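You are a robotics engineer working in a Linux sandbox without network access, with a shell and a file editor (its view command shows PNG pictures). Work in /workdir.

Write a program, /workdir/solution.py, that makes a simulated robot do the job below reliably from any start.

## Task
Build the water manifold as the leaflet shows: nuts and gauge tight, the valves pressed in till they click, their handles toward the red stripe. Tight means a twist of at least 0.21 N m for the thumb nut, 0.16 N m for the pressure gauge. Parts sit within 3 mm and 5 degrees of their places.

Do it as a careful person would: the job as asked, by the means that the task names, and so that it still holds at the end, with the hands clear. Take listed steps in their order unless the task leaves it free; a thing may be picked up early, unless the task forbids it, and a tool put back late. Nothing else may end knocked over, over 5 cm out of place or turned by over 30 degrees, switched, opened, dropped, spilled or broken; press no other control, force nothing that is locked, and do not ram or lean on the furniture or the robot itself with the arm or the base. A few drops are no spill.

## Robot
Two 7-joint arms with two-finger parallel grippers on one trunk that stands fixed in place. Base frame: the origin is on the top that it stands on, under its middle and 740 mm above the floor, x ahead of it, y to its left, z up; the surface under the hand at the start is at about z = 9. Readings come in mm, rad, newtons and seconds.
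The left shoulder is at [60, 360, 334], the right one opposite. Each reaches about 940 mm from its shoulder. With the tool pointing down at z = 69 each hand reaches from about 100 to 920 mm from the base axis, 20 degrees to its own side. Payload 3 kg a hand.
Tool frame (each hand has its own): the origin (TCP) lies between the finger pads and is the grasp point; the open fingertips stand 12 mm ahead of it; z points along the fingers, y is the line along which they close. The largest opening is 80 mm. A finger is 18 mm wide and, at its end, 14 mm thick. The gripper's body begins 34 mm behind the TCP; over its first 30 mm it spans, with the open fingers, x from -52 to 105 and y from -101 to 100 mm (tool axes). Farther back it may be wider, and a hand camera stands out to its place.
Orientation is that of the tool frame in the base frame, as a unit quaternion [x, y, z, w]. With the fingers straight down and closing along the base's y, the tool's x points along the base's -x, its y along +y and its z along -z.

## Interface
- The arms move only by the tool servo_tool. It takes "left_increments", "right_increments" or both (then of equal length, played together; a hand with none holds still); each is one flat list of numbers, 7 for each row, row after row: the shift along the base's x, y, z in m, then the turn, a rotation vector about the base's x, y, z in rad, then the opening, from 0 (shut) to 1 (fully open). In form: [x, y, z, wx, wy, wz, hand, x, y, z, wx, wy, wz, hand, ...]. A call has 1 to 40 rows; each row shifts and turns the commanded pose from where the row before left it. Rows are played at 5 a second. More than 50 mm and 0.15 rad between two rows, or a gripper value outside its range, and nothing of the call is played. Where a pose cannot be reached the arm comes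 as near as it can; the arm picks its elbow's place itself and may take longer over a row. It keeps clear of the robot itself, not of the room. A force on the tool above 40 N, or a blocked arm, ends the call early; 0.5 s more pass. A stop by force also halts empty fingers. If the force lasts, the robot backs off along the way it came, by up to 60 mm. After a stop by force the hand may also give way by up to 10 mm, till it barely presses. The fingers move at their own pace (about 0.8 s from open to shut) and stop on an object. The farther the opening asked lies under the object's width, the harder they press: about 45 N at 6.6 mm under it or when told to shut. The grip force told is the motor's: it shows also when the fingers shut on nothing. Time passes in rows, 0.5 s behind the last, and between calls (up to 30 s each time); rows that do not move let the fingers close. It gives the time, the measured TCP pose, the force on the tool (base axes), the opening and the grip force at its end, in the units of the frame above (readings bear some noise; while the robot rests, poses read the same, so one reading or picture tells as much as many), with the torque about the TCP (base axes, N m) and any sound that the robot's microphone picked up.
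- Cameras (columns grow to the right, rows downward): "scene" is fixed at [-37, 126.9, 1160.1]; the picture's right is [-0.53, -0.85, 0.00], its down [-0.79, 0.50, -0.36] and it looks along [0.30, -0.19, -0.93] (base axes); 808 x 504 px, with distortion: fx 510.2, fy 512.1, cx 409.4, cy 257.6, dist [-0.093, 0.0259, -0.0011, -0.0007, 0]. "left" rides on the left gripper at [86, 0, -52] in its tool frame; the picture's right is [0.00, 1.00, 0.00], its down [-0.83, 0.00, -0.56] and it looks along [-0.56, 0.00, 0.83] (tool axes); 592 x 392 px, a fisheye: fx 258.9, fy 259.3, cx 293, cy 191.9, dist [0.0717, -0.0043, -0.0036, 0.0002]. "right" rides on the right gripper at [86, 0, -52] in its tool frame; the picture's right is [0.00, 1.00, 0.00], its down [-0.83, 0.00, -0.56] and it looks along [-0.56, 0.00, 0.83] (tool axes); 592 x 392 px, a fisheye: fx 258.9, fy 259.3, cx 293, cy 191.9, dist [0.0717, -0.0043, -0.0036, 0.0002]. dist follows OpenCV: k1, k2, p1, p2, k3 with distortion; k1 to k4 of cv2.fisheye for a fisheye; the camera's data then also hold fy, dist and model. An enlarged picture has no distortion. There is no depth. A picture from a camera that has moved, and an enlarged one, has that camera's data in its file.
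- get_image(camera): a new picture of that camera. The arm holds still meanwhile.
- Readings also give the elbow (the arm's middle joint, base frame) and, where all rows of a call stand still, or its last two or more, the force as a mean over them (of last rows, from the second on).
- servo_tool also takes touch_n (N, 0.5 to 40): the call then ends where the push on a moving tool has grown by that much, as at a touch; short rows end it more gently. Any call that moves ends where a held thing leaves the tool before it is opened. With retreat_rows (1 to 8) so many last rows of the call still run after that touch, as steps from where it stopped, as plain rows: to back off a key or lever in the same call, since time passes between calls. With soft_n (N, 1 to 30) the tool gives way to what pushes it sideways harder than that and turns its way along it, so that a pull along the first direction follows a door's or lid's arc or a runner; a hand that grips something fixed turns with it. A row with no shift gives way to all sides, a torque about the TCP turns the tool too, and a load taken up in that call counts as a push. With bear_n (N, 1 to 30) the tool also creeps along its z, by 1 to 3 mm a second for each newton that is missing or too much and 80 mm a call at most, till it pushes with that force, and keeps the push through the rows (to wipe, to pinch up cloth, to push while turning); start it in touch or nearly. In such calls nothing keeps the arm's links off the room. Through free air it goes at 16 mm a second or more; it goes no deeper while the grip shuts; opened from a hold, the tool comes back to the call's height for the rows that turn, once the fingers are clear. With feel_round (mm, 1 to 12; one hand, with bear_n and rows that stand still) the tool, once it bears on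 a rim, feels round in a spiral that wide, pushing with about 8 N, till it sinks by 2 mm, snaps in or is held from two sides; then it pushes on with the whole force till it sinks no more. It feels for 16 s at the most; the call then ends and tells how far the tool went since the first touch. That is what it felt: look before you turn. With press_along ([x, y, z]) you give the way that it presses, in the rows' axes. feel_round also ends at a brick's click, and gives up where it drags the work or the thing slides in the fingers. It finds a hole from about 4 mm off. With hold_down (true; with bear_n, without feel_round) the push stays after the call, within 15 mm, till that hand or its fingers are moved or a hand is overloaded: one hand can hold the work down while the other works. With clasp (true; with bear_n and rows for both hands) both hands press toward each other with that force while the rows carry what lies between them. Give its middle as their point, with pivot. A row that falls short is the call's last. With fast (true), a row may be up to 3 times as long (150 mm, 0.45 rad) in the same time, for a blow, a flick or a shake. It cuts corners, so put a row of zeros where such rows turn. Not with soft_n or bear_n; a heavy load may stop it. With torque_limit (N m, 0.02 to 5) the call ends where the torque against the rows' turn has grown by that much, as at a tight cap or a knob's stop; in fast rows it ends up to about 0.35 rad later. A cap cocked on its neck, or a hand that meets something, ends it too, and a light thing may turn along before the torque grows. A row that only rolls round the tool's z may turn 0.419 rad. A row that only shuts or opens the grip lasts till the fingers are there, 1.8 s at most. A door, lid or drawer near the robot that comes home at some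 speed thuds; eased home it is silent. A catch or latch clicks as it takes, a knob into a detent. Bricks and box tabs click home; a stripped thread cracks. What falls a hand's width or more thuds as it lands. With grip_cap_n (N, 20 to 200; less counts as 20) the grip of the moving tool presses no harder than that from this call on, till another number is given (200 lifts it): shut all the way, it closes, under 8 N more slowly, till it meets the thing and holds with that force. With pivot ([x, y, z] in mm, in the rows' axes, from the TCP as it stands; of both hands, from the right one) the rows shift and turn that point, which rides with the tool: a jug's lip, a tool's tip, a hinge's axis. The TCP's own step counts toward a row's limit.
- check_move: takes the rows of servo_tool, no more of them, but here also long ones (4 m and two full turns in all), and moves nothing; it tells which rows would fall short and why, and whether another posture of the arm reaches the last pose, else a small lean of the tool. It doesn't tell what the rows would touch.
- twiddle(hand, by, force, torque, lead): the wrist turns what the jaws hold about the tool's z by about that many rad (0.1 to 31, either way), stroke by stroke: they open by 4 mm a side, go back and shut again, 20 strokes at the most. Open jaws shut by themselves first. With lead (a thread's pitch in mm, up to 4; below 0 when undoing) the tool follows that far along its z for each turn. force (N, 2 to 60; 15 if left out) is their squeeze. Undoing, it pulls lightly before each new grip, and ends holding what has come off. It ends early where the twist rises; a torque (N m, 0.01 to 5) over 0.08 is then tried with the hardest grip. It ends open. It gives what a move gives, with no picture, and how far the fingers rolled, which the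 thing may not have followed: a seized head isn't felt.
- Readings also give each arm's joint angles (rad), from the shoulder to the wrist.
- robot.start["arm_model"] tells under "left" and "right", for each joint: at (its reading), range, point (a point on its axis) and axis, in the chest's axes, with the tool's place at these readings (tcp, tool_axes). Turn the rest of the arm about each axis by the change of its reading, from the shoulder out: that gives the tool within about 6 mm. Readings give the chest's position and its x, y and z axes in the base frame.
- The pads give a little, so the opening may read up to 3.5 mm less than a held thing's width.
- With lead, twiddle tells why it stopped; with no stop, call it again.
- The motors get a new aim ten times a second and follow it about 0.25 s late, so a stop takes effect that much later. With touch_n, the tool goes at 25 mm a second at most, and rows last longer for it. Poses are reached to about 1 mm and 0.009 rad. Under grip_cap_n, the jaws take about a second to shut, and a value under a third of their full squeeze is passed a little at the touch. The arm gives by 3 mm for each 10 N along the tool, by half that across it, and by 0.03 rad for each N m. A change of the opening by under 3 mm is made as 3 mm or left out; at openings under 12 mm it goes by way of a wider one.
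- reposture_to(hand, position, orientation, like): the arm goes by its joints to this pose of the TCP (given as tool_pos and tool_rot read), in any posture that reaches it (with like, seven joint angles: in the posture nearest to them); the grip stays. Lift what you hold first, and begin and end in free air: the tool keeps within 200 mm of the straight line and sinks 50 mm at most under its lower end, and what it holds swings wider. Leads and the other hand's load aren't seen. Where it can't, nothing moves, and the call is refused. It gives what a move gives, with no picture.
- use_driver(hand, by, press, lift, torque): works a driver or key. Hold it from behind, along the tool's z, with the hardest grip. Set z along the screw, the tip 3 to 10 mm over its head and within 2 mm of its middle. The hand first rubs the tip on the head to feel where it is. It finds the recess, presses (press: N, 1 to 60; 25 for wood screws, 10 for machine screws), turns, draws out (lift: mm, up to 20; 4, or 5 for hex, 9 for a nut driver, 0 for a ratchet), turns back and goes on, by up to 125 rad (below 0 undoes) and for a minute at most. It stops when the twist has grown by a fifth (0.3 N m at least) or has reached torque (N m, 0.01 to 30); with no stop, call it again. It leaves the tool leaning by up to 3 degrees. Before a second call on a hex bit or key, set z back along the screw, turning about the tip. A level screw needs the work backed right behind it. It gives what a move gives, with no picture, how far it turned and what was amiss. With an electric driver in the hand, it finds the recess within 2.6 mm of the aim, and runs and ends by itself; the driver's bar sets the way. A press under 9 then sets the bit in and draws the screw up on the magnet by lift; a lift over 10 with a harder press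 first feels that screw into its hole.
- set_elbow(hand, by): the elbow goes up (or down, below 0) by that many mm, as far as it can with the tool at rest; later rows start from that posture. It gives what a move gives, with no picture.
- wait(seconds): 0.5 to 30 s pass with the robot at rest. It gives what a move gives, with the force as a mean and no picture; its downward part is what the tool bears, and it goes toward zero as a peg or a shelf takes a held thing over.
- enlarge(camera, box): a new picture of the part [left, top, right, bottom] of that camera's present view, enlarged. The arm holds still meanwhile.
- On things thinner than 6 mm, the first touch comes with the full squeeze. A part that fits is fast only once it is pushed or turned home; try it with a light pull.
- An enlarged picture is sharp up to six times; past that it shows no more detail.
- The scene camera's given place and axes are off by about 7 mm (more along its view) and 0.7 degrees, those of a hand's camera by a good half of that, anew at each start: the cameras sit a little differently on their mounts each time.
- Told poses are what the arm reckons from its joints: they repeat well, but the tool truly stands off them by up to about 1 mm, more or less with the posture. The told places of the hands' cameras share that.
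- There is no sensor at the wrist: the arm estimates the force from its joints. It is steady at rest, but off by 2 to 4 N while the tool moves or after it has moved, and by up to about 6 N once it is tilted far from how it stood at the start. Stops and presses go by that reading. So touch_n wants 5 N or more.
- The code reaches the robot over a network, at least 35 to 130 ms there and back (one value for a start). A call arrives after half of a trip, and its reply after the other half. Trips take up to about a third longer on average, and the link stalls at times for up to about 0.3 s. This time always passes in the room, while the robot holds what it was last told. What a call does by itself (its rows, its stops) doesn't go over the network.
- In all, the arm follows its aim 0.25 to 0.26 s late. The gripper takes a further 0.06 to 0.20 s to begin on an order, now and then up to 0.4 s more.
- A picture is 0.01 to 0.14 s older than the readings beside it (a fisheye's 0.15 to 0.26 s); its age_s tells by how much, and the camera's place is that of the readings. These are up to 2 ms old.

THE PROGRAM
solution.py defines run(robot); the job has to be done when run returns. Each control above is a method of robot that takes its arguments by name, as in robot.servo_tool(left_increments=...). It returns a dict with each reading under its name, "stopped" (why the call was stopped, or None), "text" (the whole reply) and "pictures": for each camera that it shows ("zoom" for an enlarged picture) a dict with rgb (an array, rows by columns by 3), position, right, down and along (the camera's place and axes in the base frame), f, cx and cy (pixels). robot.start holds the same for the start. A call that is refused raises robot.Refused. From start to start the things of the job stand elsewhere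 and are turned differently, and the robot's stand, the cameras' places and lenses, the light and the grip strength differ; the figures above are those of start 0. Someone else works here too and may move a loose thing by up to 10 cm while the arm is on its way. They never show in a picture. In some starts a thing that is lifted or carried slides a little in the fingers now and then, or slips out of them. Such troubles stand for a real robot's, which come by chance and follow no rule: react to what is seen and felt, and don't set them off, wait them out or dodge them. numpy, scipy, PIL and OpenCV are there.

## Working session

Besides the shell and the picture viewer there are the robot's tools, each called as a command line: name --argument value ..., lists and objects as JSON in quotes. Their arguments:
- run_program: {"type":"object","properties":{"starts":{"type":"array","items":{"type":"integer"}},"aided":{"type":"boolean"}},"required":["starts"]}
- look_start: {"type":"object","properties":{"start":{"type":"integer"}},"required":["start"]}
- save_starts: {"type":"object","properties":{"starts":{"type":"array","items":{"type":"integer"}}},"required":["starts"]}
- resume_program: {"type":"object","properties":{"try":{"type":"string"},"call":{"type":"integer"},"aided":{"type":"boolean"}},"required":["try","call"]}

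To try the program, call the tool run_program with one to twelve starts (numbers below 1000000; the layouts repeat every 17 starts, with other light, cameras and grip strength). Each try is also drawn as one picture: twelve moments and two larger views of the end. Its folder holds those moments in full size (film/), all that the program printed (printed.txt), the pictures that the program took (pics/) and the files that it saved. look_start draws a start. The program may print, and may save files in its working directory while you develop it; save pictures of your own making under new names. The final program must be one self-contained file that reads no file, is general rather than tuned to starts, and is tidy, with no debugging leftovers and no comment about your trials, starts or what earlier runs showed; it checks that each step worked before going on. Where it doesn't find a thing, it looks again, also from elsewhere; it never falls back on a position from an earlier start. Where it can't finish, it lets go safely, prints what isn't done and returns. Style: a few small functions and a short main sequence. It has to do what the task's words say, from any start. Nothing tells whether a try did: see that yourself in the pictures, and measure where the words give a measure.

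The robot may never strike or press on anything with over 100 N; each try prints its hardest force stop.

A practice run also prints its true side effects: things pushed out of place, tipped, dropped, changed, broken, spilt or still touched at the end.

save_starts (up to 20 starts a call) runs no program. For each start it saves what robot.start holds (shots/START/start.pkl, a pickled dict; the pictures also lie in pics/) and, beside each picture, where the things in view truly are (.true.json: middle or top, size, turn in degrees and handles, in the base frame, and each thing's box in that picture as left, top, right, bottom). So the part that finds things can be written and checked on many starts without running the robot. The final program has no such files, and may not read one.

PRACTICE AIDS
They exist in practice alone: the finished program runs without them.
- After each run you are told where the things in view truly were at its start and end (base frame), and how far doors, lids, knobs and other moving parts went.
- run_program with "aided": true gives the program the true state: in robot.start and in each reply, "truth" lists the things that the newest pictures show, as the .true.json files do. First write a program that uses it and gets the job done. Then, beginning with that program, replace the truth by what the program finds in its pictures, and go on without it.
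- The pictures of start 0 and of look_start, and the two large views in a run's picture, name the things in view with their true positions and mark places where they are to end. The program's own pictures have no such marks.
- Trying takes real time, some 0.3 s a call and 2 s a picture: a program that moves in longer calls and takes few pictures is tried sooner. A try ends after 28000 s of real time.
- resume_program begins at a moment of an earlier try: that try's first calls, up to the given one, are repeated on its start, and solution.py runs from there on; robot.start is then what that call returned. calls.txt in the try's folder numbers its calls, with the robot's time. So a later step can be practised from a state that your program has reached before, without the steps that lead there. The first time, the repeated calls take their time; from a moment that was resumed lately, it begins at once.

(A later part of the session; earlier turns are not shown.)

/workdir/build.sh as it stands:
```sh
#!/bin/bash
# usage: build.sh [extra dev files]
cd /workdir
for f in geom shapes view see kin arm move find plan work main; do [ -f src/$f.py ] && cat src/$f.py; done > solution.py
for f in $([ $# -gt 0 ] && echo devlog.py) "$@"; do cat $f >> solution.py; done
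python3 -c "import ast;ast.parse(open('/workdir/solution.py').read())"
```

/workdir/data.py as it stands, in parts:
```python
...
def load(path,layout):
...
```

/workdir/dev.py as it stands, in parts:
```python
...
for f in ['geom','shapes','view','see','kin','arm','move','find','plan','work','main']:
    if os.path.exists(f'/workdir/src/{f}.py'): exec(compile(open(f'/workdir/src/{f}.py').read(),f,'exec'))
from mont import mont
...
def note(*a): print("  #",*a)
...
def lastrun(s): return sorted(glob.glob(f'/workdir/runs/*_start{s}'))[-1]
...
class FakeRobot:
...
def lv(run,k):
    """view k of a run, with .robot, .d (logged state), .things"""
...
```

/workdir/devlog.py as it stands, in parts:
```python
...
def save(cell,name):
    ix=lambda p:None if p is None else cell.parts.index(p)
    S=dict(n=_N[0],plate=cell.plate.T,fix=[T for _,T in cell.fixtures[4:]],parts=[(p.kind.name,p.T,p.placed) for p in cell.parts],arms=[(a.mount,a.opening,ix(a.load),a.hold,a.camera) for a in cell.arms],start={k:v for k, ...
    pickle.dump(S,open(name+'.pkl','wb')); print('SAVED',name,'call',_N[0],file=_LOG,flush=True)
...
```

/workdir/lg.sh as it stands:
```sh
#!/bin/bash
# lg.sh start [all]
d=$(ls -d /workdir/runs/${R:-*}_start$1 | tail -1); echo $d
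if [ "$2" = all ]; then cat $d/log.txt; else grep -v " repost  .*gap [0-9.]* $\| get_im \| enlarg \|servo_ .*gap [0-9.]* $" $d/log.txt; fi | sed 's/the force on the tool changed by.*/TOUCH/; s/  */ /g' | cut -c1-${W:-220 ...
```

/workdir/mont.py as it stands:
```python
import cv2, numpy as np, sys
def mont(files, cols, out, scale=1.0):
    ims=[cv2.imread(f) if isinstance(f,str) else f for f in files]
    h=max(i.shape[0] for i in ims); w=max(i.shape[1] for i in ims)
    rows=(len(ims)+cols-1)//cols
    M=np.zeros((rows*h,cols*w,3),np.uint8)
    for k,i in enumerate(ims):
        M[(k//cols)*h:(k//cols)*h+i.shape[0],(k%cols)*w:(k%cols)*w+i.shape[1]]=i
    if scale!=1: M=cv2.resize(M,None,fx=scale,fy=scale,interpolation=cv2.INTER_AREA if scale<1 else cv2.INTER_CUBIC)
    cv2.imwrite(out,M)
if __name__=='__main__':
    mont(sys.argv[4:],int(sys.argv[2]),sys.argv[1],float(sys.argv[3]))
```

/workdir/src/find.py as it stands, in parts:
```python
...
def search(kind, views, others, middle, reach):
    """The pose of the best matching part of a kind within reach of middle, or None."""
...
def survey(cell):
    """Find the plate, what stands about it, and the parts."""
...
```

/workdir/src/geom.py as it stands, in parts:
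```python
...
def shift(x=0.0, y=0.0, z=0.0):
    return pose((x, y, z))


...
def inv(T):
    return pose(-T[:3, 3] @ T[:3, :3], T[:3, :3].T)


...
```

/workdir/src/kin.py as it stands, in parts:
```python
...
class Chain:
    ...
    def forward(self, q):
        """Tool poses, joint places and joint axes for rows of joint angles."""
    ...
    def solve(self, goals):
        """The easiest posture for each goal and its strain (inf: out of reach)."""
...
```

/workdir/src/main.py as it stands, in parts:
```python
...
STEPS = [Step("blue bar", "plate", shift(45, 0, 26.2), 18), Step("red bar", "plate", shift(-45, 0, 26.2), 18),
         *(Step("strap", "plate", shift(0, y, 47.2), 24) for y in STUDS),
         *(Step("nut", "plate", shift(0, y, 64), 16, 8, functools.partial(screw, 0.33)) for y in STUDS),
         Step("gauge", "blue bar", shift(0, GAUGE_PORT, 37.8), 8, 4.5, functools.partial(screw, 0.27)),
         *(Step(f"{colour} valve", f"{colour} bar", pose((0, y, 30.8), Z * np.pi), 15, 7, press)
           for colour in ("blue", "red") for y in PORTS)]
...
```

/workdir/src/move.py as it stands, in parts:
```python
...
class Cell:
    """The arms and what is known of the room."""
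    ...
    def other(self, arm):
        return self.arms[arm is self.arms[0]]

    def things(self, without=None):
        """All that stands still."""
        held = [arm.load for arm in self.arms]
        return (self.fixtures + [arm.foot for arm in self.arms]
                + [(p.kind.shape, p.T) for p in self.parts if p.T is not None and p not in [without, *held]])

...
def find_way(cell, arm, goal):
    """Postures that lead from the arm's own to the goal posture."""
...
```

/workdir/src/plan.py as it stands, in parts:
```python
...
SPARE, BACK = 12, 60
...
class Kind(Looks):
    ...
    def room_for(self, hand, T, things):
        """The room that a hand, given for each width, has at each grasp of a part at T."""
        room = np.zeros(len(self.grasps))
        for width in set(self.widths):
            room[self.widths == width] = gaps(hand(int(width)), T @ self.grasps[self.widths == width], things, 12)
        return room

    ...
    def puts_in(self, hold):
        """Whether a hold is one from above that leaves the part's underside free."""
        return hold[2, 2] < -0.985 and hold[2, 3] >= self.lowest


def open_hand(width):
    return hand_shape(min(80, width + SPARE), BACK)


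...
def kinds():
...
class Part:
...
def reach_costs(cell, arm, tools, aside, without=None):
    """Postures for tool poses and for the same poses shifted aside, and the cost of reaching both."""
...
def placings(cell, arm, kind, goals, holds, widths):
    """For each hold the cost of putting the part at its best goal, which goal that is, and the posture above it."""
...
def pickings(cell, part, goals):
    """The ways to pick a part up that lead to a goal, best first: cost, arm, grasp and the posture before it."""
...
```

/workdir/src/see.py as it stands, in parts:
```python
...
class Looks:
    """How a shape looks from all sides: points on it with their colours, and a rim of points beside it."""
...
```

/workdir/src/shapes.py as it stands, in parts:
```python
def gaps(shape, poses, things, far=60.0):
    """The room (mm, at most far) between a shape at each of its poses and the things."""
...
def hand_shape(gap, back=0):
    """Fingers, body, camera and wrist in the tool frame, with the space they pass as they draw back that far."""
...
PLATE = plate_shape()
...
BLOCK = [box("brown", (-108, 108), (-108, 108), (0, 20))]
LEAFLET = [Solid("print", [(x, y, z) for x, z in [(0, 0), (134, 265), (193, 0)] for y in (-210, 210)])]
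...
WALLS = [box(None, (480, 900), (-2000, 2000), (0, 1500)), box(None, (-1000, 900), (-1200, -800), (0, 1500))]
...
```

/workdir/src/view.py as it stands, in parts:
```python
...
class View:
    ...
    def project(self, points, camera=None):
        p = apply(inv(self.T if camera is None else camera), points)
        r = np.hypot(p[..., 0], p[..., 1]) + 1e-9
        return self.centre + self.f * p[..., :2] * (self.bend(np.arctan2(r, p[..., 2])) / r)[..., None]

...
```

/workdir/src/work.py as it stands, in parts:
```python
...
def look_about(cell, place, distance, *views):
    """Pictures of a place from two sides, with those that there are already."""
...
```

```bash
cd /workdir && cat >> dev.py <<'E'
def cell_at(run,k,sname='s0'):
    """Cell as at view k of a run"""
    S=pickle.load(open(f'{run}/s0.pkl','rb')); d=pickle.load(open(f'{run}/v{k:03d}.pkl','rb'))
    cell=Cell(FakeRobot(S['start'])); cell.plate=Part(Looks(PLATE,6),d['plate']); cell.unseen.clear()
    cell.fixtures+=[(PLATE,cell.plate.T),(WALLS,cell.plate.T),(BLOCK,S['fix'][0]),(LEAFLET,S['fix'][1])]
    for n,T,pl in d['parts']:
        cell.parts.append(Part(kinds()[n],T)); cell.parts[-1].placed=pl; cell.parts[-1].tries=1
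    for a,q,g,m in zip(cell.arms,d['q'],d['gaps'],S['arms']):
        setq(a,q,g); a.mount=m[0]
        if a.name==d['h'] and d['load']:
            c=[p for p in cell.parts if p.kind.name==d['load'] and not p.placed]
            a.load=c[0] if len(c)==1 else cell.parts[d['li']] if 'li' in d else c[0]; a.hold=d['hold']; a.width=g
    return cell
def setq(a,q,g=None):
    T=a.chain.forward(np.array(q)[None])[0][0]
    a.readings.update({a.name+'_joint angles':list(q),a.name+'_tool_pos':list(T[:3,3]),a.name+'_tool_rot':list(Rotation.from_matrix(T[:3,:3]).as_quat())})
    if g is not None: a.readings[a.name+'_finger_gap']=g
def nviews(run): return len(glob.glob(run+'/v*.pkl'))
def goals_of(cell,step):
    base=next((p for p in cell.parts if p.kind.name==step.base),cell.plate)
    return base.T@step.seat@kinds()[step.name].turns
E
cat > /tmp/a.py <<'E'
import sys; sys.path.insert(0,'/workdir')
from dev import *
for s,si in ((1,0),(3,0),(10,0),(11,0),(8,2)):
    run=lastrun(s); cell=cell_at(run,nviews(run)-1); step=STEPS[si]; kind=kinds()[step.name]; goals=goals_of(cell,step)
    part=[p for p in cell.parts if p.kind is kind][0]
    print('start',s,'plate',cell.plate.T[:3,3],'part',part.middle)
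    for arm in cell.arms:
        c=placings(cell,arm,kind,goals,kind.grasps,kind.widths)[0]
        ks=[k for k in range(len(c)) if kind.puts_in(kind.grasps[k])][:6]
        tools=goals[0]@kind.grasps[ks]
        print(arm.name,'place',c[ks],'ik',arm.chain.solve(tools)[1],'room',gaps(hand_shape(35,BACK),tools,cell.things(),10))
        tools=part.T@kind.grasps[ks]
        print('   pick room',kind.room_for(open_hand,part.T,cell.things(part))[ks],'ik',arm.chain.solve(tools)[1],reach_costs(cell,arm,tools,tools@shift(z=-BACK),part)[1])
    print([(round(o[0],1),o[1].name) for o in pickings(cell,part,goals)[:4]])
E
python3 /tmp/a.py
```

```text
start 1 plate [339.82 310.19  -0.01] part [318.77 548.2   22.54]
left place [1.61 1.67 1.85 1.94] ik [1.35 1.46 1.52 1.68] room [10. 10. 10. 10.]
   pick room [-1.06 -1.06 -1.06 -1.06] ik [0.98 1.06 1.09 1.22] [1.45 1.51 2.27 2.53]
right place [0.99 0.99 0.3  0.29] ik [0.96 0.96 0.31 0.3 ] room [10. 10. 10. 10.]
   pick room [-1.06 -1.06 -1.06 -1.06] ik [inf inf inf inf] [inf inf inf inf]
[]
start 3 plate [290.35  60.44   0.24] part [323.33 279.7   22.5 ]
left place [0.16 0.16 1.91  inf] ik [0.16 0.16 0.89 1.01] room [10. 10. 10. 10.]
   pick room [-20.52 -20.   -13.41 -13.41] ik [0.96 0.97 1.15 1.  ] [1.63 1.7   inf 1.77]
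right place [0.73 0.78 0.14 0.14] ik [0.54 0.56 0.15 0.15] room [10. 10. 10. 10.]
   pick room [-20.52 -20.   -13.41 -13.41] ik [0.29 0.28 0.46 0.45] [0.27 0.27 0.44 0.44]
[]
start 10 plate [339.41 209.56  -0.11] part [376.16 449.54  22.25]
left place [0.78 0.82 1.89 2.07] ik [0.65 0.7  0.96 1.03] room [10. 10. 10. 10.]
   pick room [0.11 0.11 0.11 0.11] ik [0.83 0.9  0.92 1.02] [1.19 1.25 2.67  inf]
right place [0.75 0.76 0.18 0.17] ik [0.68 0.69 0.19 0.18] room [10. 10. 10. 10.]
   pick room [0.11 0.11 0.11 0.11] ik [inf inf inf inf] [inf inf inf inf]
[]
start 11 plate [340.46 310.02  -0.09] part [529.39 562.26  22.58]
left place [1.58 1.65 1.83 1.92] ik [1.33 1.44 1.5  1.65] room [10. 10. 10. 10.]
   pick room [-20.06 -17.34  -9.93  -9.93] ik [0.16 0.16 0.26 0.26] [0.15 0.15 0.25 0.25]
right place [0.99 1.   0.3  0.29] ik [0.97 0.97 0.31 0.3 ] room [10. 10. 10. 10.]
   pick room [-20.06 -17.34  -9.93  -9.93] ik [inf inf inf inf] [inf inf inf inf]
[]
start 8 plate [339.92 -89.94  -0.21] part [210.49 328.87   8.5 ]
left place [inf inf inf inf inf inf] ik [0.29 0.29 0.24 0.24 0.37 0.37] room [-9.62 -6.62 -9.62 -6.62 -9.62 -6.9 ]
   pick room [-17.64 -17.64  -0.24  -0.24   3.     6.  ] ik [3.05 3.11 3.05 3.11 2.17 2.2 ] [ inf  inf  inf  inf 3.35  inf]
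right place [inf inf inf inf inf inf] ik [0.31 0.31 0.21 0.21 0.34 0.34] room [-9.62 -6.62 -9.62 -6.62 -9.62 -6.9 ]
   pick room [-17.64 -17.64  -0.24  -0.24   3.     6.  ] ik [0.4  0.4  0.43 0.43 0.45 0.45] [0.39 0.38 0.42 0.41 0.43 0.43]
[]
```

```bash
cd /workdir && cat >> dev.py <<'E'
def tname(cell,solids):
    for n in ('TABLE','POLE','PLATE','WALLS','BLOCK','LEAFLET','FOOT','BALL'):
        if solids is globals()[n]: return n
    return next((k.name for k in kinds().values() if k.shape is solids),'other')
def why(cell,shape,T,things,lim=4):
    out=[]
    for solids,U in things:
        for i,a in enumerate(shape):
            for j,b in enumerate(solids):
                g=gaps([a],T,[([b],U)])[0]
                if g<lim: out.append(f'h{i}-{tname(cell,solids)}{j}:{g:.1f}')
    return ' '.join(out)
E
cat > /tmp/a.py <<'E'
import sys; sys.path.insert(0,'/workdir')
from dev import *
for s,si in ((1,0),(3,0),(10,0),(11,0),(8,2)):
    run=lastrun(s); cell=cell_at(run,nviews(run)-1); step=STEPS[si]; kind=kinds()[step.name]; goals=goals_of(cell,step)
    part=[p for p in cell.parts if p.kind is kind][0]
    print('start',s,'part in plate',(inv(cell.plate.T)@part.T)[:3,3])
    ks=[k for k in range(len(kind.grasps)) if kind.puts_in(kind.grasps[k])][:4:2]
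    for k in ks:
        print('  pick',why(cell,open_hand(int(kind.widths[k])),part.T@kind.grasps[k],cell.things(part)))
        print('  place',why(cell,hand_shape(int(kind.widths[k])+6,BACK),goals[0]@kind.grasps[k],cell.things()))
    if s==8: print([(p.kind.name,(inv(cell.plate.T)@p.T)[:3,3],p.placed) for p in cell.parts if p.T is not None])
E
python3 /tmp/a.py; ./lg.sh 8 | grep "search\|TROUB\|sits\|left" | head -40
```

```text
start 1 part in plate [ -8.78 241.13  -0.41]
  pick h1-PLATE0:0.4 h2-PLATE7:-1.1
  place 
  pick h0-PLATE0:0.4 h2-PLATE7:-1.1
  place 
start 3 part in plate [ 20.33 219.82  -0.47]
  pick h0-PLATE0:-10.5 h2-PLATE7:-20.5
  place 
  pick h1-PLATE0:-10.5 h2-PLATE7:-13.4
  place 
start 10 part in plate [ 49.28 236.89  -0.48]
  pick h1-PLATE0:0.1
  place 
  pick h0-PLATE0:0.1
  place 
start 11 part in plate [188.92 239.7   -0.08]
  pick h2-LEAFLET0:-20.1
  place 
  pick h2-LEAFLET0:-9.9
  place 
start 8 part in plate [-129.99  418.63   -0.35]
  pick h0-TABLE0:3.0 h1-TABLE0:3.0 h2-FOOT0:-17.6 h2-FOOT2:-2.9
  place h0-gauge3:3.3 h0-gauge4:3.6 h1-gauge3:-9.5 h1-gauge4:-9.6
  pick h0-TABLE0:3.0 h1-TABLE0:3.0 h2-FOOT0:-0.2
  place h0-gauge3:-9.5 h0-gauge4:-9.6 h1-gauge3:3.3 h1-gauge4:3.6
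[('red bar', array([-44.88,  -0.13,  26.44]), True), ('blue bar', array([45.31, -0.66, 26.04]), True), ('red valve', array([-121.16, -256.93,   12.77]), False), ('red valve', array([ 129.92, -161.62,   12.66]), False), ('red valve', array([-179.85, -307.76,   12.76]), False), ('blue valve', array([ -72.53, -527.61,   13.12]), False), ('blue valve', array([ 271.55, -445.67,   13.13]), False), ('blue valve', array([-228.49,  -51.26,   12.52]), False), ('gauge', array([-19.63, 122.73,  17.97]), False), ('strap', array([-129.99,  418.63,   -0.35]), False), ('strap', array([125.17, 487.31,  -0.36]), False), ('nut', array([  63.83, -331.68,   20.4 ]), False), ('nut', array([ 129.07, -313.64,   20.43]), False)]
 # calib left 4 [-1.75 -1.86 -4.35] [-0.04 -0.05 -0.04] [339.78 -89.96 -0.21] 0.30847622402188335
 # search red bar [551.17 258.54 18.26] [ 1. -0. 0.] ev 3.08 share 0.81 q 0.43 False ERR [-1.8 -8.5 -4.7] tilt 90/0
 # search blue bar [383.08 164.73 22.57] [ 0. -0. 1.] ev 2.59 share 0.72 q 0.72 False ERR [ 0.1 -0.3 -0.4] tilt 0/0
 # search red valve [ 233.96 -316.46 12.25] [-0. 1. -0.] ev 4.48 share 0.79 q 0.46 False ERR [-0. -0.5 0.3] tilt 90/91
 # search red valve [ 503.57 -253.95 12.23] [0. 1. 0.] ev 3.11 share 0.81 q 0.69 False ERR [ 0.6 -0.9 0.2] tilt 90/91
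 # search red valve [ 150.31 -430.18 12.22] [ 0. -1. 0.] ev 3.07 share 0.65 q 0.39 False ERR [-11.7 0.8 0.2] tilt 90/91
 # search blue valve [ 233.85 -608.55 12.23] [-0. 1. -0.] ev 2.65 share 0.76 q 0.61 False ERR [-1.1 -0.5 0.2] tilt 90/91
 # search blue valve [ 618.92 -502.94 12.2 ] [ 0. 1. -0.] ev 2.39 share 0.70 q 0.69 False ERR [ 0.9 -0.9 0.2] tilt 90/91
 # search blue valve [ 107.15 -174.67 12.31] [ 0. -1. -0.] ev 1.46 share 0.38 q 0.43 False ERR [-11.9 -0.7 0.3] tilt 90/91
 # search gauge [244.44 351.75 20.91] [-0. -0. 1.] ev 0.41 share 0.23 q 0.10 False ERR [ 87.4 483.7 -0.1] tilt 0/180
 # search strap [210.17 328.46 8.59] [0. 0. 1.] ev 1.57 share 0.87 q 0.75 False ERR [-0.8 -0.5 -0.4] tilt 0/0
 # search strap [465.59 396.83 8.51] [ 0. -0. 1.] ev 1.36 share 0.72 q 0.83 False ERR [-0.4 -0.2 -0.5] tilt 0/0
 # search nut [ 403.3 -421.75 29.2 ] [-0. -0. 1.] ev 2.21 share 0.60 q 0.74 False ERR [-0.7 0.3 -0.8] tilt 0/0
 # search nut [ 468.57 -403.78 29.23] [-0. 0. 1.] ev 1.94 share 0.71 q 0.82 False ERR [-0.4 -0.8 -0.8] tilt 0/0
 # search gauge [320.47 32.81 38.83] [-0. 0. 1.] ev 0.28 share 0.56 q 0.09 False ERR [163.5 164.8 17.8] tilt 0/180
 # left [-0.01 -0.27 0.08]
 # sits blue bar [ 0.31 -0.66 -0.16] [ 0.06 -0.41 0.12] q 0.63 ERR [ 0.1 -0.1 -0.4] tilt 0/0
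 # search red bar [553.06 267.3 22.4 ] [-0. -0. 1.] ev 2.06 share 0.94 q 0.89 False ERR [ 0.1 0.3 -0.6] tilt 0/0
 # pick red bar left 0.3 29 [ 0. 8. 20.] [ 0. 0. -1.] [ 0. -0. -1.]
120 203s/375 L servo_ {'touch_n': 6} d=[ 0.65 -0.13 -23.77] [295.1 -82.3 45.8] F [ 1.2 1. -0.1] gap 29.9 stopped in row 12 (left hand): TOUCH
 # left [ 0.85 -0.27 -0.43]
 # sits red bar [ 0.12 -0.13 0.24] [ 0.03 -0.09 0.01] q 0.75 ERR [ 0. -0.5 -0.1] tilt 0/0
 # TROUBLE the strap cannot be reached
 # TROUBLE the strap cannot be reached
 # TROUBLE the strap cannot be reached
 # TROUBLE the strap cannot be reached
 # TROUBLE the strap cannot be reached
 # TROUBLE the strap cannot be reached
 # TROUBLE the strap cannot be reached
 # TROUBLE the strap cannot be reached
```

```bash
cd /workdir && cat > t4.py <<'E'
def run(robot):
    cell=Cell(robot); cell.start=robot.start
    survey(cell); save(cell,'s0')
    seen={}
    for tr in _TR+[robot.start['truth']]:
        for t in tr or []: seen[(t['name'],tuple(np.round(np.array(t['centre'])/5)))]=t
    for t in seen.values():
        if 'valve' in t['name'] or 'gauge' in t['name']:
            with contextlib.suppress(Trouble):
                note('ABOUT',t['name'],t['centre'],len(_VIEWS))
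                look_about(cell,np.array(t['centre']),225)
E
./build.sh t4.py
```

```text
(no output)
```

run_program --starts '[12,13,14,15,16,25,28]' --aided true

```text
start 12: the program ran to its end; ended at 195 s after 118 calls; force stops 0; side effects: none; picture: runs/019_start12/film.png
truly, at the start (base frame, mm): hot water manifold middle [491.0, 660.0, 23.0], turned 6.0 degrees; cold water manifold middle [269.0, 542.0, 23.0], turned 16.0 degrees; clamp strap middle [284.0, 852.0, 9.0], turned 111.0 degrees; clamp strap middle [497.0, 772.0, 9.0], turned -68.0 degrees; hot outlet valve middle [554.0, 186.0, 12.0], turned 171.0 degrees; hot outlet valve middle [598.0, -114.0, 12.0], turned 156.0 degrees; hot outlet valve middle [573.0, -12.0, 12.0], turned -143.0 degrees; cold outlet valve middle [102.0, 79.0, 12.0], turned -168.0 degrees; cold outlet valve middle [345.0, 95.0, 34.0], turned 43.0 degrees; thumb nut middle [473.0, 10.0, 30.0], turned -56.0 degrees; thumb nut middle [463.0, -95.0, 30.0], turned -99.0 degrees; pressure gauge middle [260.0, 37.0, 21.0], turned 57.0 degrees; manifold leaflet middle [694.0, 287.0, 133.0], turned -89.0 degrees
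truly, at the end (base frame, mm): hot water manifold middle [491.0, 660.0, 23.0], turned 6.0 degrees; cold water manifold middle [269.0, 542.0, 23.0], turned 16.0 degrees; clamp strap middle [284.0, 852.0, 9.0], turned 111.0 degrees; clamp strap middle [497.0, 772.0, 9.0], turned -68.0 degrees; hot outlet valve middle [554.0, 186.0, 12.0], turned 171.0 degrees; hot outlet valve middle [598.0, -114.0, 12.0], turned 156.0 degrees; hot outlet valve middle [573.0, -12.0, 12.0], turned -143.0 degrees; cold outlet valve middle [102.0, 79.0, 12.0], turned -168.0 degrees; cold outlet valve middle [345.0, 95.0, 34.0], turned 43.0 degrees; cold outlet valve middle [204.0, -184.0, 12.0], turned 165.0 degrees; thumb nut middle [473.0, 10.0, 30.0], turned -56.0 degrees; thumb nut middle [463.0, -95.0, 30.0], turned -99.0 degrees; pressure gauge middle [260.0, 37.0, 21.0], turned 57.0 degrees

start 13: the program ran to its end; ended at 185 s after 105 calls; force stops 0; side effects: none; picture: runs/019_start13/film.png
truly, at the start (base frame, mm): hot water manifold middle [312.0, 451.0, 23.0], turned 2.0 degrees; cold water manifold middle [423.0, 373.0, 23.0], turned -3.0 degrees; clamp strap middle [309.0, 565.0, 9.0], turned 175.0 degrees; clamp strap middle [555.0, 570.0, 9.0], turned 159.0 degrees; hot outlet valve middle [486.0, -16.0, 12.0], turned -90.0 degrees; hot outlet valve middle [153.0, 176.0, 12.0], turned -128.0 degrees; hot outlet valve middle [122.0, -14.0, 12.0], turned -11.0 degrees; cold outlet valve middle [103.0, -136.0, 12.0], turned -48.0 degrees; cold outlet valve middle [174.0, -241.0, 12.0], turned -95.0 degrees; cold outlet valve middle [251.0, -102.0, 32.0], turned -5.0 degrees; thumb nut middle [424.0, -244.0, 30.0], turned -100.0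 degrees; thumb nut middle [328.0, -243.0, 30.0], turned -70.0 degrees; pressure gauge middle [416.0, 104.0, 21.0], turned -152.0 degrees; manifold leaflet middle [635.0, 57.0, 133.0], turned -90.0 degrees
truly, at the end (base frame, mm): hot water manifold middle [312.0, 451.0, 23.0], turned 2.0 degrees; cold water manifold middle [423.0, 373.0, 23.0], turned -3.0 degrees; clamp strap middle [309.0, 565.0, 9.0], turned 175.0 degrees; clamp strap middle [555.0, 570.0, 9.0], turned 159.0 degrees; hot outlet valve middle [486.0, -16.0, 12.0], turned -90.0 degrees; hot outlet valve middle [153.0, 176.0, 12.0], turned -128.0 degrees; hot outlet valve middle [122.0, -14.0, 12.0], turned -11.0 degrees; cold outlet valve middle [103.0, -136.0, 12.0], turned -48.0 degrees; cold outlet valve middle [174.0, -241.0, 12.0], turned -95.0 degrees; cold outlet valve middle [251.0, -102.0, 32.0], turned -5.0 degrees; thumb nut middle [424.0, -244.0, 30.0], turned -100.0 degrees; thumb nut middle [328.0, -243.0, 30.0], turned -70.0 degrees; pressure gauge middle [416.0, 104.0, 21.0], turned -152.0 degrees; manifold leaflet middle [635.0, 57.0, 133.0], turned -90.0 degrees

start 14: the program ran to its end; ended at 162 s after 104 calls; force stops 0; side effects: none; picture: runs/019_start14/film.png
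truly, at the start (base frame, mm): hot water manifold middle [518.0, 50.0, 23.0], turned -84.0 degrees; cold water manifold middle [231.0, 171.0, 23.0], turned 3.0 degrees; clamp strap middle [515.0, 279.0, 9.0], turned 89.0 degrees; clamp strap middle [327.0, 380.0, 9.0], turned -139.0 degrees; hot outlet valve middle [418.0, -585.0, 12.0], turned -35.0 degrees; hot outlet valve middle [220.0, -521.0, 12.0], turned 41.0 degrees; hot outlet valve middle [546.0, -201.0, 12.0], turned 95.0 degrees; cold outlet valve middle [656.0, -515.0, 12.0], turned 39.0 degrees; cold outlet valve middle [597.0, -350.0, 12.0], turned -98.0 degrees; cold outlet valve middle [468.0, -216.0, 12.0], turned 108.0 degrees; thumb nut middle [403.0, -369.0, 30.0], turned -73.0 degrees; thumb nut middle [470.0, -418.0, 30.0], turned -75.0 degrees; pressure gauge middle [256.0, -362.0, 21.0], turned -81.0 degrees; manifold leaflet middle [701.0, -68.0, 133.0], turned -86.0 degrees
truly, at the end (base frame, mm): hot water manifold middle [518.0, 50.0, 23.0], turned -84.0 degrees; cold water manifold middle [231.0, 171.0, 23.0], turned 3.0 degrees; clamp strap middle [515.0, 279.0, 9.0], turned 89.0 degrees; clamp strap middle [327.0, 380.0, 9.0], turned -139.0 degrees; hot outlet valve middle [418.0, -585.0, 12.0], turned -35.0 degrees; hot outlet valve middle [220.0, -521.0, 12.0], turned 41.0 degrees; hot outlet valve middle [546.0, -201.0, 12.0], turned 95.0 degrees; cold outlet valve middle [656.0, -515.0, 12.0], turned 39.0 degrees; cold outlet valve middle [597.0, -350.0, 12.0], turned -98.0 degrees; cold outlet valve middle [468.0, -216.0, 12.0], turned 108.0 degrees; thumb nut middle [403.0, -369.0, 30.0], turned -73.0 degrees; thumb nut middle [470.0, -418.0, 30.0], turned -75.0 degrees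; pressure gauge middle [256.0, -362.0, 21.0], turned -81.0 degrees; manifold leaflet middle [701.0, -68.0, 133.0], turned -86.0 degrees

start 15: the program ran to its end; ended at 176 s after 107 calls; force stops 0; side effects: none; picture: runs/019_start15/film.png
truly, at the start (base frame, mm): hot water manifold middle [307.0, 276.0, 23.0], turned 9.0 degrees; cold water manifold middle [341.0, 161.0, 23.0], turned -1.0 degrees; clamp strap middle [390.0, 413.0, 9.0], turned -134.0 degrees; clamp strap middle [633.0, 314.0, 9.0], turned 15.0 degrees; hot outlet valve middle [508.0, -149.0, 12.0], turned -63.0 degrees; hot outlet valve middle [442.0, -291.0, 34.0], turned 111.0 degrees; hot outlet valve middle [472.0, -635.0, 12.0], turned 50.0 degrees; cold outlet valve middle [583.0, -383.0, 12.0], turned 40.0 degrees; cold outlet valve middle [167.0, -574.0, 12.0], turned 147.0 degrees; cold outlet valve middle [351.0, -595.0, 12.0], turned -30.0 degrees; thumb nut middle [455.0, -437.0, 30.0], turned -100.0 degrees; thumb nut middle [373.0, -491.0, 30.0], turned -82.0 degrees; pressure gauge middle [340.0, -296.0, 21.0], turned -54.0 degrees; manifold leaflet middle [687.0, -71.0, 133.0], turned -94.0 degrees
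truly, at the end (base frame, mm): hot water manifold middle [307.0, 276.0, 23.0], turned 9.0 degrees; cold water manifold middle [341.0, 161.0, 23.0], turned -1.0 degrees; clamp strap middle [390.0, 413.0, 9.0], turned -134.0 degrees; clamp strap middle [633.0, 314.0, 9.0], turned 15.0 degrees; hot outlet valve middle [508.0, -149.0, 12.0], turned -63.0 degrees; hot outlet valve middle [442.0, -291.0, 34.0], turned 111.0 degrees; hot outlet valve middle [472.0, -635.0, 12.0], turned 50.0 degrees; cold outlet valve middle [583.0, -383.0, 12.0], turned 40.0 degrees; cold outlet valve middle [167.0, -574.0, 12.0], turned 147.0 degrees; cold outlet valve middle [351.0, -595.0, 12.0], turned -30.0 degrees; thumb nut middle [455.0, -437.0, 30.0], turned -100.0 degrees; thumb nut middle [373.0, -491.0, 30.0], turned -82.0 degrees; pressure gauge middle [340.0, -296.0, 21.0], turned -54.0 degrees; manifold leaflet middle [687.0, -71.0, 133.0], turned -94.0 degrees

start 16: the program ran to its end; ended at 186 s after 115 calls; force stops 0; side effects: none; picture: runs/019_start16/film.png
truly, at the start (base frame, mm): hot water manifold middle [446.0, 551.0, 23.0], turned 5.0 degrees; cold water manifold middle [323.0, 462.0, 23.0], turned -177.0 degrees; clamp strap middle [351.0, 761.0, 9.0], turned -3.0 degrees; clamp strap middle [633.0, 669.0, 9.0], turned -134.0 degrees; hot outlet valve middle [163.0, 72.0, 12.0], turned -54.0 degrees; hot outlet valve middle [159.0, -41.0, 12.0], turned -87.0 degrees; cold outlet valve middle [253.0, -279.0, 12.0], turned -133.0 degrees; cold outlet valve middle [485.0, 32.0, 12.0], turned 23.0 degrees; cold outlet valve middle [359.0, -319.0, 12.0], turned 167.0 degrees; thumb nut middle [407.0, -70.0, 30.0], turned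 -78.0 degrees; thumb nut middle [398.0, -169.0, 30.0], turned -96.0 degrees; pressure gauge middle [528.0, 165.0, 21.0], turned 67.0 degrees; manifold leaflet middle [662.0, 190.0, 133.0], turned -96.0 degrees
truly, at the end (base frame, mm): hot water manifold middle [446.0, 551.0, 23.0], turned 5.0 degrees; cold water manifold middle [323.0, 462.0, 23.0], turned -177.0 degrees; clamp strap middle [351.0, 761.0, 9.0], turned -3.0 degrees; clamp strap middle [633.0, 669.0, 9.0], turned -134.0 degrees; hot outlet valve middle [148.0, -167.0, 12.0], turned 18.0 degrees; hot outlet valve middle [163.0, 72.0, 12.0], turned -54.0 degrees; hot outlet valve middle [159.0, -41.0, 12.0], turned -87.0 degrees; cold outlet valve middle [253.0, -279.0, 12.0], turned -133.0 degrees; cold outlet valve middle [485.0, 32.0, 12.0], turned 23.0 degrees; cold outlet valve middle [359.0, -319.0, 12.0], turned 167.0 degrees; thumb nut middle [407.0, -70.0, 30.0], turned -78.0 degrees; thumb nut middle [398.0, -169.0, 30.0], turned -96.0 degrees; pressure gauge middle [528.0, 165.0, 21.0], turned 67.0 degrees; manifold leaflet middle [662.0, 190.0, 133.0], turned -96.0 degrees

start 25: the program ran to its end; ended at 161 s after 105 calls; force stops 0; side effects: none; picture: runs/019_start25/film.png
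truly, at the start (base frame, mm): hot water manifold middle [553.0, 268.0, 23.0], turned -8.0 degrees; cold water manifold middle [383.0, 165.0, 23.0], turned 3.0 degrees; clamp strap middle [211.0, 329.0, 9.0], turned -56.0 degrees; clamp strap middle [466.0, 397.0, 9.0], turned 100.0 degrees; hot outlet valve middle [503.0, -253.0, 12.0], turned -13.0 degrees; hot outlet valve middle [162.0, -431.0, 12.0], turned -96.0 degrees; hot outlet valve middle [234.0, -316.0, 12.0], turned 52.0 degrees; cold outlet valve middle [235.0, -608.0, 12.0], turned 156.0 degrees; cold outlet valve middle [619.0, -502.0, 12.0], turned 67.0 degrees; cold outlet valve middle [119.0, -174.0, 12.0], turned -87.0 degrees; thumb nut middle [404.0, -422.0, 30.0], turned -100.0 degrees; thumb nut middle [469.0, -403.0, 30.0], turned -109.0 degrees; pressure gauge middle [157.0, -132.0, 21.0], turned -34.0 degrees; manifold leaflet middle [661.0, -108.0, 133.0], turned -79.0 degrees
truly, at the end (base frame, mm): hot water manifold middle [553.0, 268.0, 23.0], turned -8.0 degrees; cold water manifold middle [383.0, 165.0, 23.0], turned 3.0 degrees; clamp strap middle [211.0, 329.0, 9.0], turned -56.0 degrees; clamp strap middle [466.0, 397.0, 9.0], turned 100.0 degrees; hot outlet valve middle [503.0, -253.0, 12.0], turned -13.0 degrees; hot outlet valve middle [162.0, -431.0, 12.0], turned -96.0 degrees; hot outlet valve middle [234.0, -316.0, 12.0], turned 52.0 degrees; cold outlet valve middle [235.0, -608.0, 12.0], turned 156.0 degrees; cold outlet valve middle [619.0, -502.0, 12.0], turned 67.0 degrees; cold outlet valve middle [119.0, -174.0, 12.0], turned -87.0 degrees; thumb nut middle [404.0, -422.0, 30.0], turned -100.0 degrees; thumb nut middle [469.0, -403.0, 30.0], turned -109.0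 degrees; pressure gauge middle [157.0, -132.0, 21.0], turned -34.0 degrees; manifold leaflet middle [661.0, -108.0, 133.0], turned -79.0 degrees

start 28: the program ran to its end; ended at 185 s after 115 calls; force stops 0; side effects: none; picture: runs/019_start28/film.png
truly, at the start (base frame, mm): hot water manifold middle [203.0, 579.0, 23.0], turned 12.0 degrees; cold water manifold middle [530.0, 563.0, 23.0], turned -90.0 degrees; clamp strap middle [175.0, 693.0, 9.0], turned -100.0 degrees; clamp strap middle [388.0, 867.0, 9.0], turned 2.0 degrees; hot outlet valve middle [286.0, -196.0, 12.0], turned 13.0 degrees; hot outlet valve middle [413.0, 91.0, 28.0], turned -90.0 degrees; hot outlet valve middle [169.0, 70.0, 12.0], turned 73.0 degrees; cold outlet valve middle [402.0, -210.0, 12.0], turned -24.0 degrees; cold outlet valve middle [489.0, -165.0, 12.0], turned 155.0 degrees; cold outlet valve middle [277.0, 97.0, 12.0], turned 7.0 degrees; thumb nut middle [466.0, 11.0, 30.0], turned -72.0 degrees; thumb nut middle [486.0, -64.0, 30.0], turned -72.0 degrees; pressure gauge middle [572.0, -105.0, 21.0], turned -157.0 degrees; manifold leaflet middle [672.0, 323.0, 133.0], turned -91.0 degrees
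truly, at the end (base frame, mm): hot water manifold middle [203.0, 579.0, 23.0], turned 12.0 degrees; cold water manifold middle [530.0, 563.0, 23.0], turned -90.0 degrees; clamp strap middle [175.0, 693.0, 9.0], turned -100.0 degrees; clamp strap middle [388.0, 867.0, 9.0], turned 2.0 degrees; hot outlet valve middle [286.0, -196.0, 12.0], turned 13.0 degrees; hot outlet valve middle [413.0, 91.0, 28.0], turned -90.0 degrees; hot outlet valve middle [169.0, 70.0, 12.0], turned 73.0 degrees; cold outlet valve middle [402.0, -210.0, 12.0], turned -24.0 degrees; cold outlet valve middle [489.0, -165.0, 12.0], turned 155.0 degrees; cold outlet valve middle [277.0, 97.0, 12.0], turned 7.0 degrees; thumb nut middle [466.0, 11.0, 30.0], turned -72.0 degrees; thumb nut middle [486.0, -64.0, 30.0], turned -72.0 degrees; pressure gauge middle [572.0, -105.0, 21.0], turned -157.0 degrees; manifold leaflet middle [672.0, 323.0, 133.0], turned -91.0 degrees
```

```bash
cd /workdir
cat > /tmp/b.py <<'E'
import sys; sys.path.insert(0,'/workdir')
from dev import *
import re
ims=[]
for s in (12,13,14,15,16,25,28):
    run=f'/workdir/runs/019_start{s}'
    for l in open(run+'/log.txt'):
        m=re.search(r'ABOUT (.*) \[(.*)\] (\d+)',l)
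        if not m: continue
        c=np.array(eval(m[2])); k=int(m[3])
        if ('gauge' in m[1] and s not in (13,28)) or c[2]>25:
            for j in (k,k+1):
                v=lv(run,j); u=v.project(c).astype(int)
                im=cv2.getRectSubPix(v.rgb[...,::-1].copy(),(130,130),tuple(map(float,u)))
                im=cv2.resize(im,None,fx=2,fy=2,interpolation=cv2.INTER_CUBIC); cv2.putText(im,str(s),(2,14),0,.5,(0,0,0)); ims.append(im)
mont(ims,6,'/tmp/m.png')
E
python3 /tmp/b.py
```

```text
Traceback (most recent call last):
  File "/tmp/b.py", line 13, in <module>
    v=lv(run,j); u=v.project(c).astype(int)
  File "/workdir/dev.py", line 37, in lv
    d=pickle.load(open(f'{run}/v{k:03d}.pkl','rb')); s=int(run.split('start')[-1])%17
                  ~~~~^^^^^^^^^^^^^^^^^^^^^^^^^^^^
FileNotFoundError: [Errno 2] No such file or directory: '/workdir/runs/019_start14/v029.pkl'
```

```bash
cd /workdir && sed -i 's/            for j in (k,k+1):/            for j in [j for j in (k,k+1) if j<nviews(run)]:/' /tmp/b.py && python3 /tmp/b.py; ./lg.sh 14 all | tail -12
```

```text
93 153s/197 L repost [ 468.4 -173.4 155.3] F [-2.6 0.9 2.1] gap 80.0 
95 154s/199 L get_im [ 468.6 -173. 155.4] F [-2.6 0.8 1.8] gap 80.0 28
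 # ABOUT pressure gauge [256.0, -362.0, 21.0] 29
96 156s/201 R repost [ 443.3 -463.6 397.8] F [-0.6 -0.2 0.4] gap 80.0 
REFUSED left reposture_to was refused: it found no way there; nothing moved
97 157s/202 R repost [ 443.3 -463.5 397.6] F [-0.6 -0.1 0.6] gap 80.0 
REFUSED left reposture_to was refused: it found no way there; nothing moved
98 158s/203 R repost [ 443.3 -463.5 397.7] F [-0.6 -0.2 0.5] gap 80.0 
REFUSED left reposture_to was refused: it found no way there; nothing moved
99 159s/204 R repost [ 443.3 -463.5 397.7] F [-0.5 -0.1 0.4] gap 80.0 
100 162s/207 L repost [ 323.2 -227.1 254.9] F [-1.1 1.1 1.1] gap 80.0 
REFUSED left reposture_to was refused: it found no way there; nothing moved
```

View /tmp/m.png

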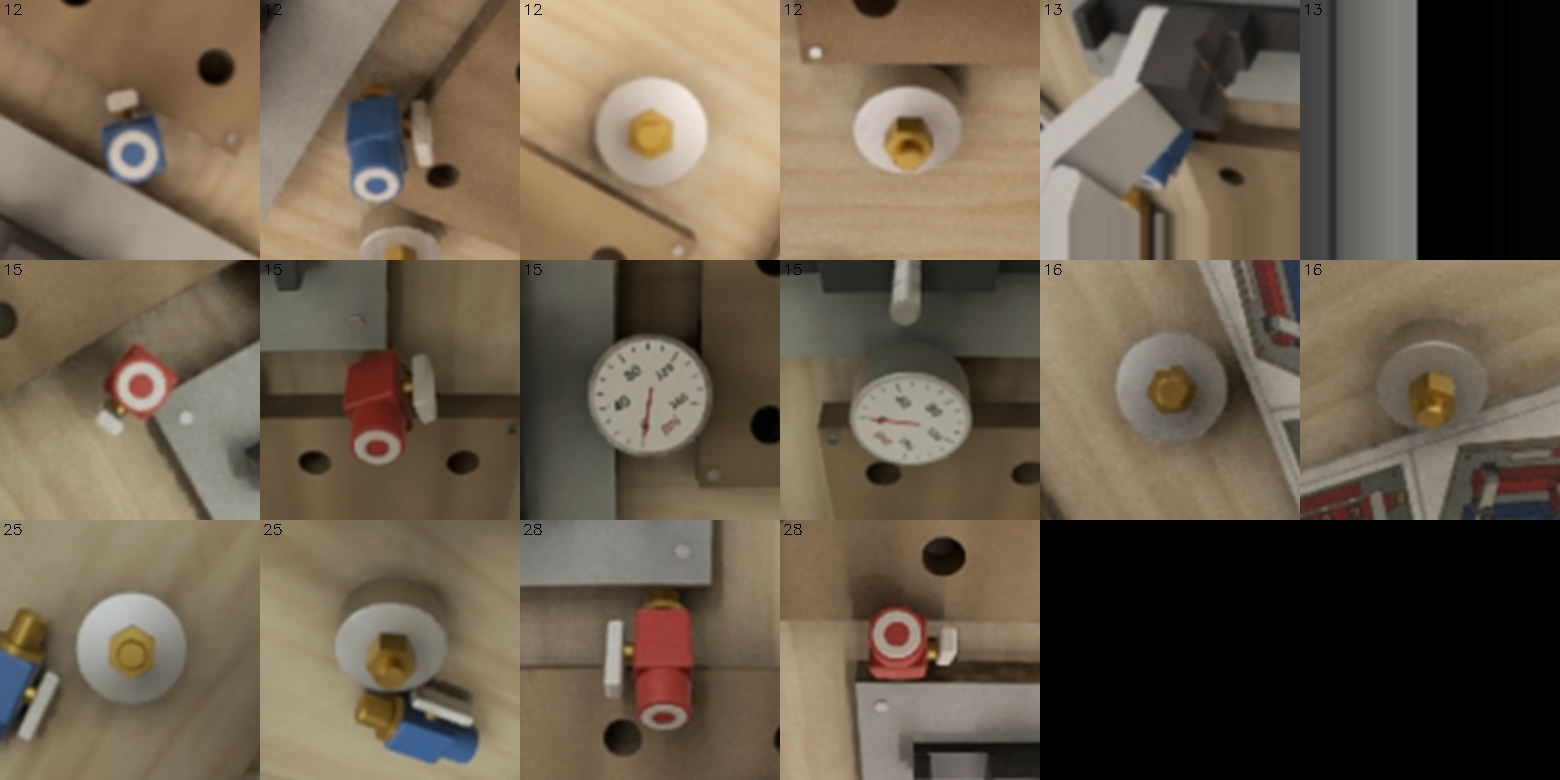

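```bash
cd /workdir && for s in 0 2 5 6; do echo == $s; R=018 W=170 ./lg.sh $s all | grep -v "get_im\|enlarg\|# check\|# hold\|servo_" | grep -B3 -m3 REFUSED; done; grep -c REFUSED runs/01[89]*/log.txt | tr '\n' ' '
```

```text
== 0
271 745s/1118 R twiddl {'by': 8.0, 'lead': 1.35, 'torque': 0.33} [ 340.1 -225.3 78.7] F [0.6 0.5 0.5] gap 47.6 fingers rolled: 7.278 | strokes: 5 | stopped: the twist at 
 # left [ 0.68 1.67 -1.4 ]
276 752s/1125 R repost [ 443.5 -463.4 396.6] F [1.3 1.7 0.7] gap 47.6 
REFUSED left reposture_to was refused: it found no way there; nothing moved
--
427 1086s/1606 R repost [ 444. -462.3 396.9] F [ 1. 1. -2.5] gap 26.2 
428 1090s/1611 R repost [ 241.7 -509. 160.8] F [ 0.8 2.2 -0.4] gap 26.2 
 # pick blue valve right 10.4 35 [ 6. 7.73 27.93] [ 0. -0.97 0.26] [-0.08 -0.25 -0.97]
REFUSED right reposture_to was refused: it found no way there; nothing moved
 # pick blue valve right 10.5 35 [ 6. 3.86 28.96] [ 0. -0.97 0.26] [-0.08 -0.25 -0.97]
REFUSED right reposture_to was refused: it found no way there; nothing moved
== 2
257 590s/876 R repost [ 403.7 -396.6 95. ] F [ 1.8 -0.1 1. ] gap 42.9 
 # last look [-0.8 0.37 -0. ] [-0. -0. -0.36] q 0.91 ERR [-0.3 0.6 -0.5] tilt 0/0
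267 603s/894 L repost [456.8 360. 397.1] F [-1.4 -1.9 1.2] gap 31.2 
REFUSED right reposture_to was refused: it found no way there; nothing moved
 # TROUBLE reposture_to was refused: it found no way there; nothing moved
REFUSED right reposture_to was refused: it found no way there; nothing moved
--
317 852s/1219 L repost [ 262. -322.1 167. ] F [-0.9 0. -0.4] gap 48.6 
320 854s/1221 R repost [ 444.1 -462.3 397.2] F [ 0.6 -0.7 1.2] gap 43.2 
321 857s/1224 L repost [ 359.3 -271.8 234. ] F [-1.7 -0.4 -0.6] gap 48.6 
REFUSED left reposture_to was refused: it found no way there; nothing moved
== 5
 # pick nut right 3.6 31 [ 0. 0. 15.5] [ 0. 0. -1.] [ 0. -0. -1.]
281 612s/924 R repost [ 461.8 -455.9 95.1] F [ 1.8 -2.2 0.7] gap 42.8 
 # last look [-0.71 0.75 0. ] [-0. -0. -2.2] q 0.91 ERR [-0.7 0.9 -0.7] tilt 0/0
REFUSED right reposture_to was refused: it found no way there; nothing moved
 # TROUBLE reposture_to was refused: it found no way there; nothing moved
REFUSED right reposture_to was refused: it found no way there; nothing moved
--
376 1003s/1488 R repost [ 443.4 -463.2 397. ] F [-0.4 -0.4 -0.1] gap 42.8 
377 1007s/1493 R repost [ 443.5 -463.1 397. ] F [-0.8 0.4 0.7] gap 42.8 
378 1011s/1498 L repost [405. 36.5 274.2] F [ 0.1 -1. -0.5] gap 74.3 
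REFUSED left reposture_to was refused: it found no way there; nothing moved
== 6
 # pick strap left 3.3 24 [ 0. 0. 15.] [ 0. 0. -1.] [-0. -0. -1.]
138 224s/359 L repost [327.9 628.8 74.8] F [ 1.8 -2.4 -1.7] gap 35.0 
 # last look [0.29 0.5 0. ] [ 0. -0. 0.] q 0.94 ERR [ 0.5 1.3 -0.5] tilt 0/0
REFUSED left reposture_to was refused: it found no way there; nothing moved
 # TROUBLE reposture_to was refused: it found no way there; nothing moved
REFUSED left reposture_to was refused: it found no way there; nothing moved
--
191 325s/505 R repost [ 443.3 -257.2 397.7] F [ 1. -0.1 -0.9] gap 38.0 
192 328s/507 L repost [ 160.3 -128.8 74.8] F [ 1.6 -0.8 0.3] gap 35.5 
 # last look [-0.41 -0.12 0. ] [ 0. -0. -0.01] q 0.98 ERR [-0.2 0.7 -0.6] tilt 0/0
REFUSED left reposture_to was refused: it found no way there; nothing moved
runs/018_start0/log.txt:17 runs/018_start1/log.txt:0 runs/018_start10/log.txt:0 runs/018_start11/log.txt:0 runs/018_start2/log.txt:17 runs/018_start3/log.txt:0 runs/018_start4/log.txt:0 runs/018_start5/log.txt:7 runs/018_start6/log.txt:6 runs/018_start7/log.txt:0 runs/018_start8/log.txt:4 runs/018_start9/log.txt:0 runs/019_start12/log.txt:0 runs/019_start13/log.txt:0 runs/019_start14/log.txt:4 runs/019_start15/log.txt:1 runs/019_start16/log.txt:0 runs/019_start25/log.txt:1 runs/019_start28/log.txt:0 
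```

```bash
cd /workdir && cat >> dev.py <<'E'
def views_before(run,word):
    """index of the last view before each log line containing word"""
    k=None; out=[]
    for l in open(run+'/log.txt'):
        if ' get_im ' in l or ' enlarg ' in l: k=int(l.split()[-1])
        if word in l and k not in out: out.append(k)
    return out
E
cat > /tmp/a.py <<'E'
import sys; sys.path.insert(0,'/workdir')
from dev import *
for s,n,si in ((5,0,5),(6,0,2),(2,0,5)):
    run=f'/workdir/runs/018_start{s}'; k=views_before(run,'REFUSED')[n]; cell=cell_at(run,k)
    arm=[a for a in cell.arms if a.load][0]; kind=arm.load.kind
    arm.load=min([p for p in cell.parts if p.kind is kind],key=lambda p:np.linalg.norm(p.T[:3,3]-arm.T[:3,3]))
    si=sum(p.placed for p in cell.parts)
    goals=goals_of(cell,STEPS[si])
    c,(j,),(q,)=placings(cell,arm,kind,goals,arm.hold[None],[arm.gap])
    print(s,k,arm.name,kind.name,si,'\n from',arm.q,arm.T[:3,3],'\n to  ',q,(goals[j]@arm.hold)[:3,3],'\n other',cell.other(arm).q)
    way=find_way(cell,arm,q); print(' way',None if way is None else np.array(way))
    Q=np.linspace(arm.q,way[0],6); print(arm.chain.forward(Q)[0][:,:3,3].round().tolist())
print(arm.chain.low,arm.chain.high)
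E
python3 /tmp/a.py
```

```text
5 64 right nut 5 
 from [-0.15  0.12 -0.07  2.69  0.01  0.33 -0.89] [ 460.48 -455.08   95.57] 
 to   [-0.83  0.23  1.08  2.57  2.71 -0.5  -1.47] [ 338.55 -325.49   79.56] 
 other [ 0.77 -0.5   0.02  2.4   0.01  1.25 -0.01]
 way [[-0.83  0.23  1.08  2.57  2.71 -0.5  -1.47]]
[[460.0, -455.0, 96.0], [498.0, -442.0, 108.0], [503.0, -443.0, 116.0], [471.0, -437.0, 115.0], [410.0, -401.0, 112.0], [339.0, -325.0, 125.0]]
6 36 left strap 2 
 from [-0.4   0.14 -0.34  2.77  0.2   0.24 -0.02] [329.36 629.36  74.96] 
 to   [ 1.14  0.3  -0.89  2.51 -2.62 -0.48 -0.19] [339.79 244.17  61.79] 
 other [ 0.78 -0.5   0.    2.4  -0.    1.25  0.  ]
 way [[ 0.72  0.13 -0.81  2.37 -2.08 -0.3  -0.16]
 [ 1.14  0.3  -0.89  2.51 -2.62 -0.48 -0.19]]
[[329.0, 629.0, 75.0], [427.0, 612.0, 111.0], [514.0, 548.0, 148.0], [563.0, 452.0, 179.0], [567.0, 356.0, 197.0], [537.0, 287.0, 204.0]]
2 60 right nut 5 
 from [ 0.13 -0.02 -0.24  2.9  -0.02  0.27 -0.36] [ 402.93 -396.51   96.49] 
 to   [-0.23  0.26  1.04  2.53  2.68 -0.52 -1.41] [ 290.06 -174.93   79.83] 
 other [ 0.76 -0.5   0.02  2.4   0.01  1.25 -0.01]
 way [[-0.23  0.26  1.04  2.53  2.68 -0.52 -1.41]]
[[403.0, -397.0, 96.0], [456.0, -363.0, 111.0], [477.0, -334.0, 119.0], [456.0, -299.0, 117.0], [392.0, -249.0, 112.0], [290.0, -175.0, 125.0]]
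[-2.86 -1.73 -2.86  0.1  -2.86 -0.58 -3.65] [2.86 1.73 2.86 3.04 2.86 3.12 2.08]
```

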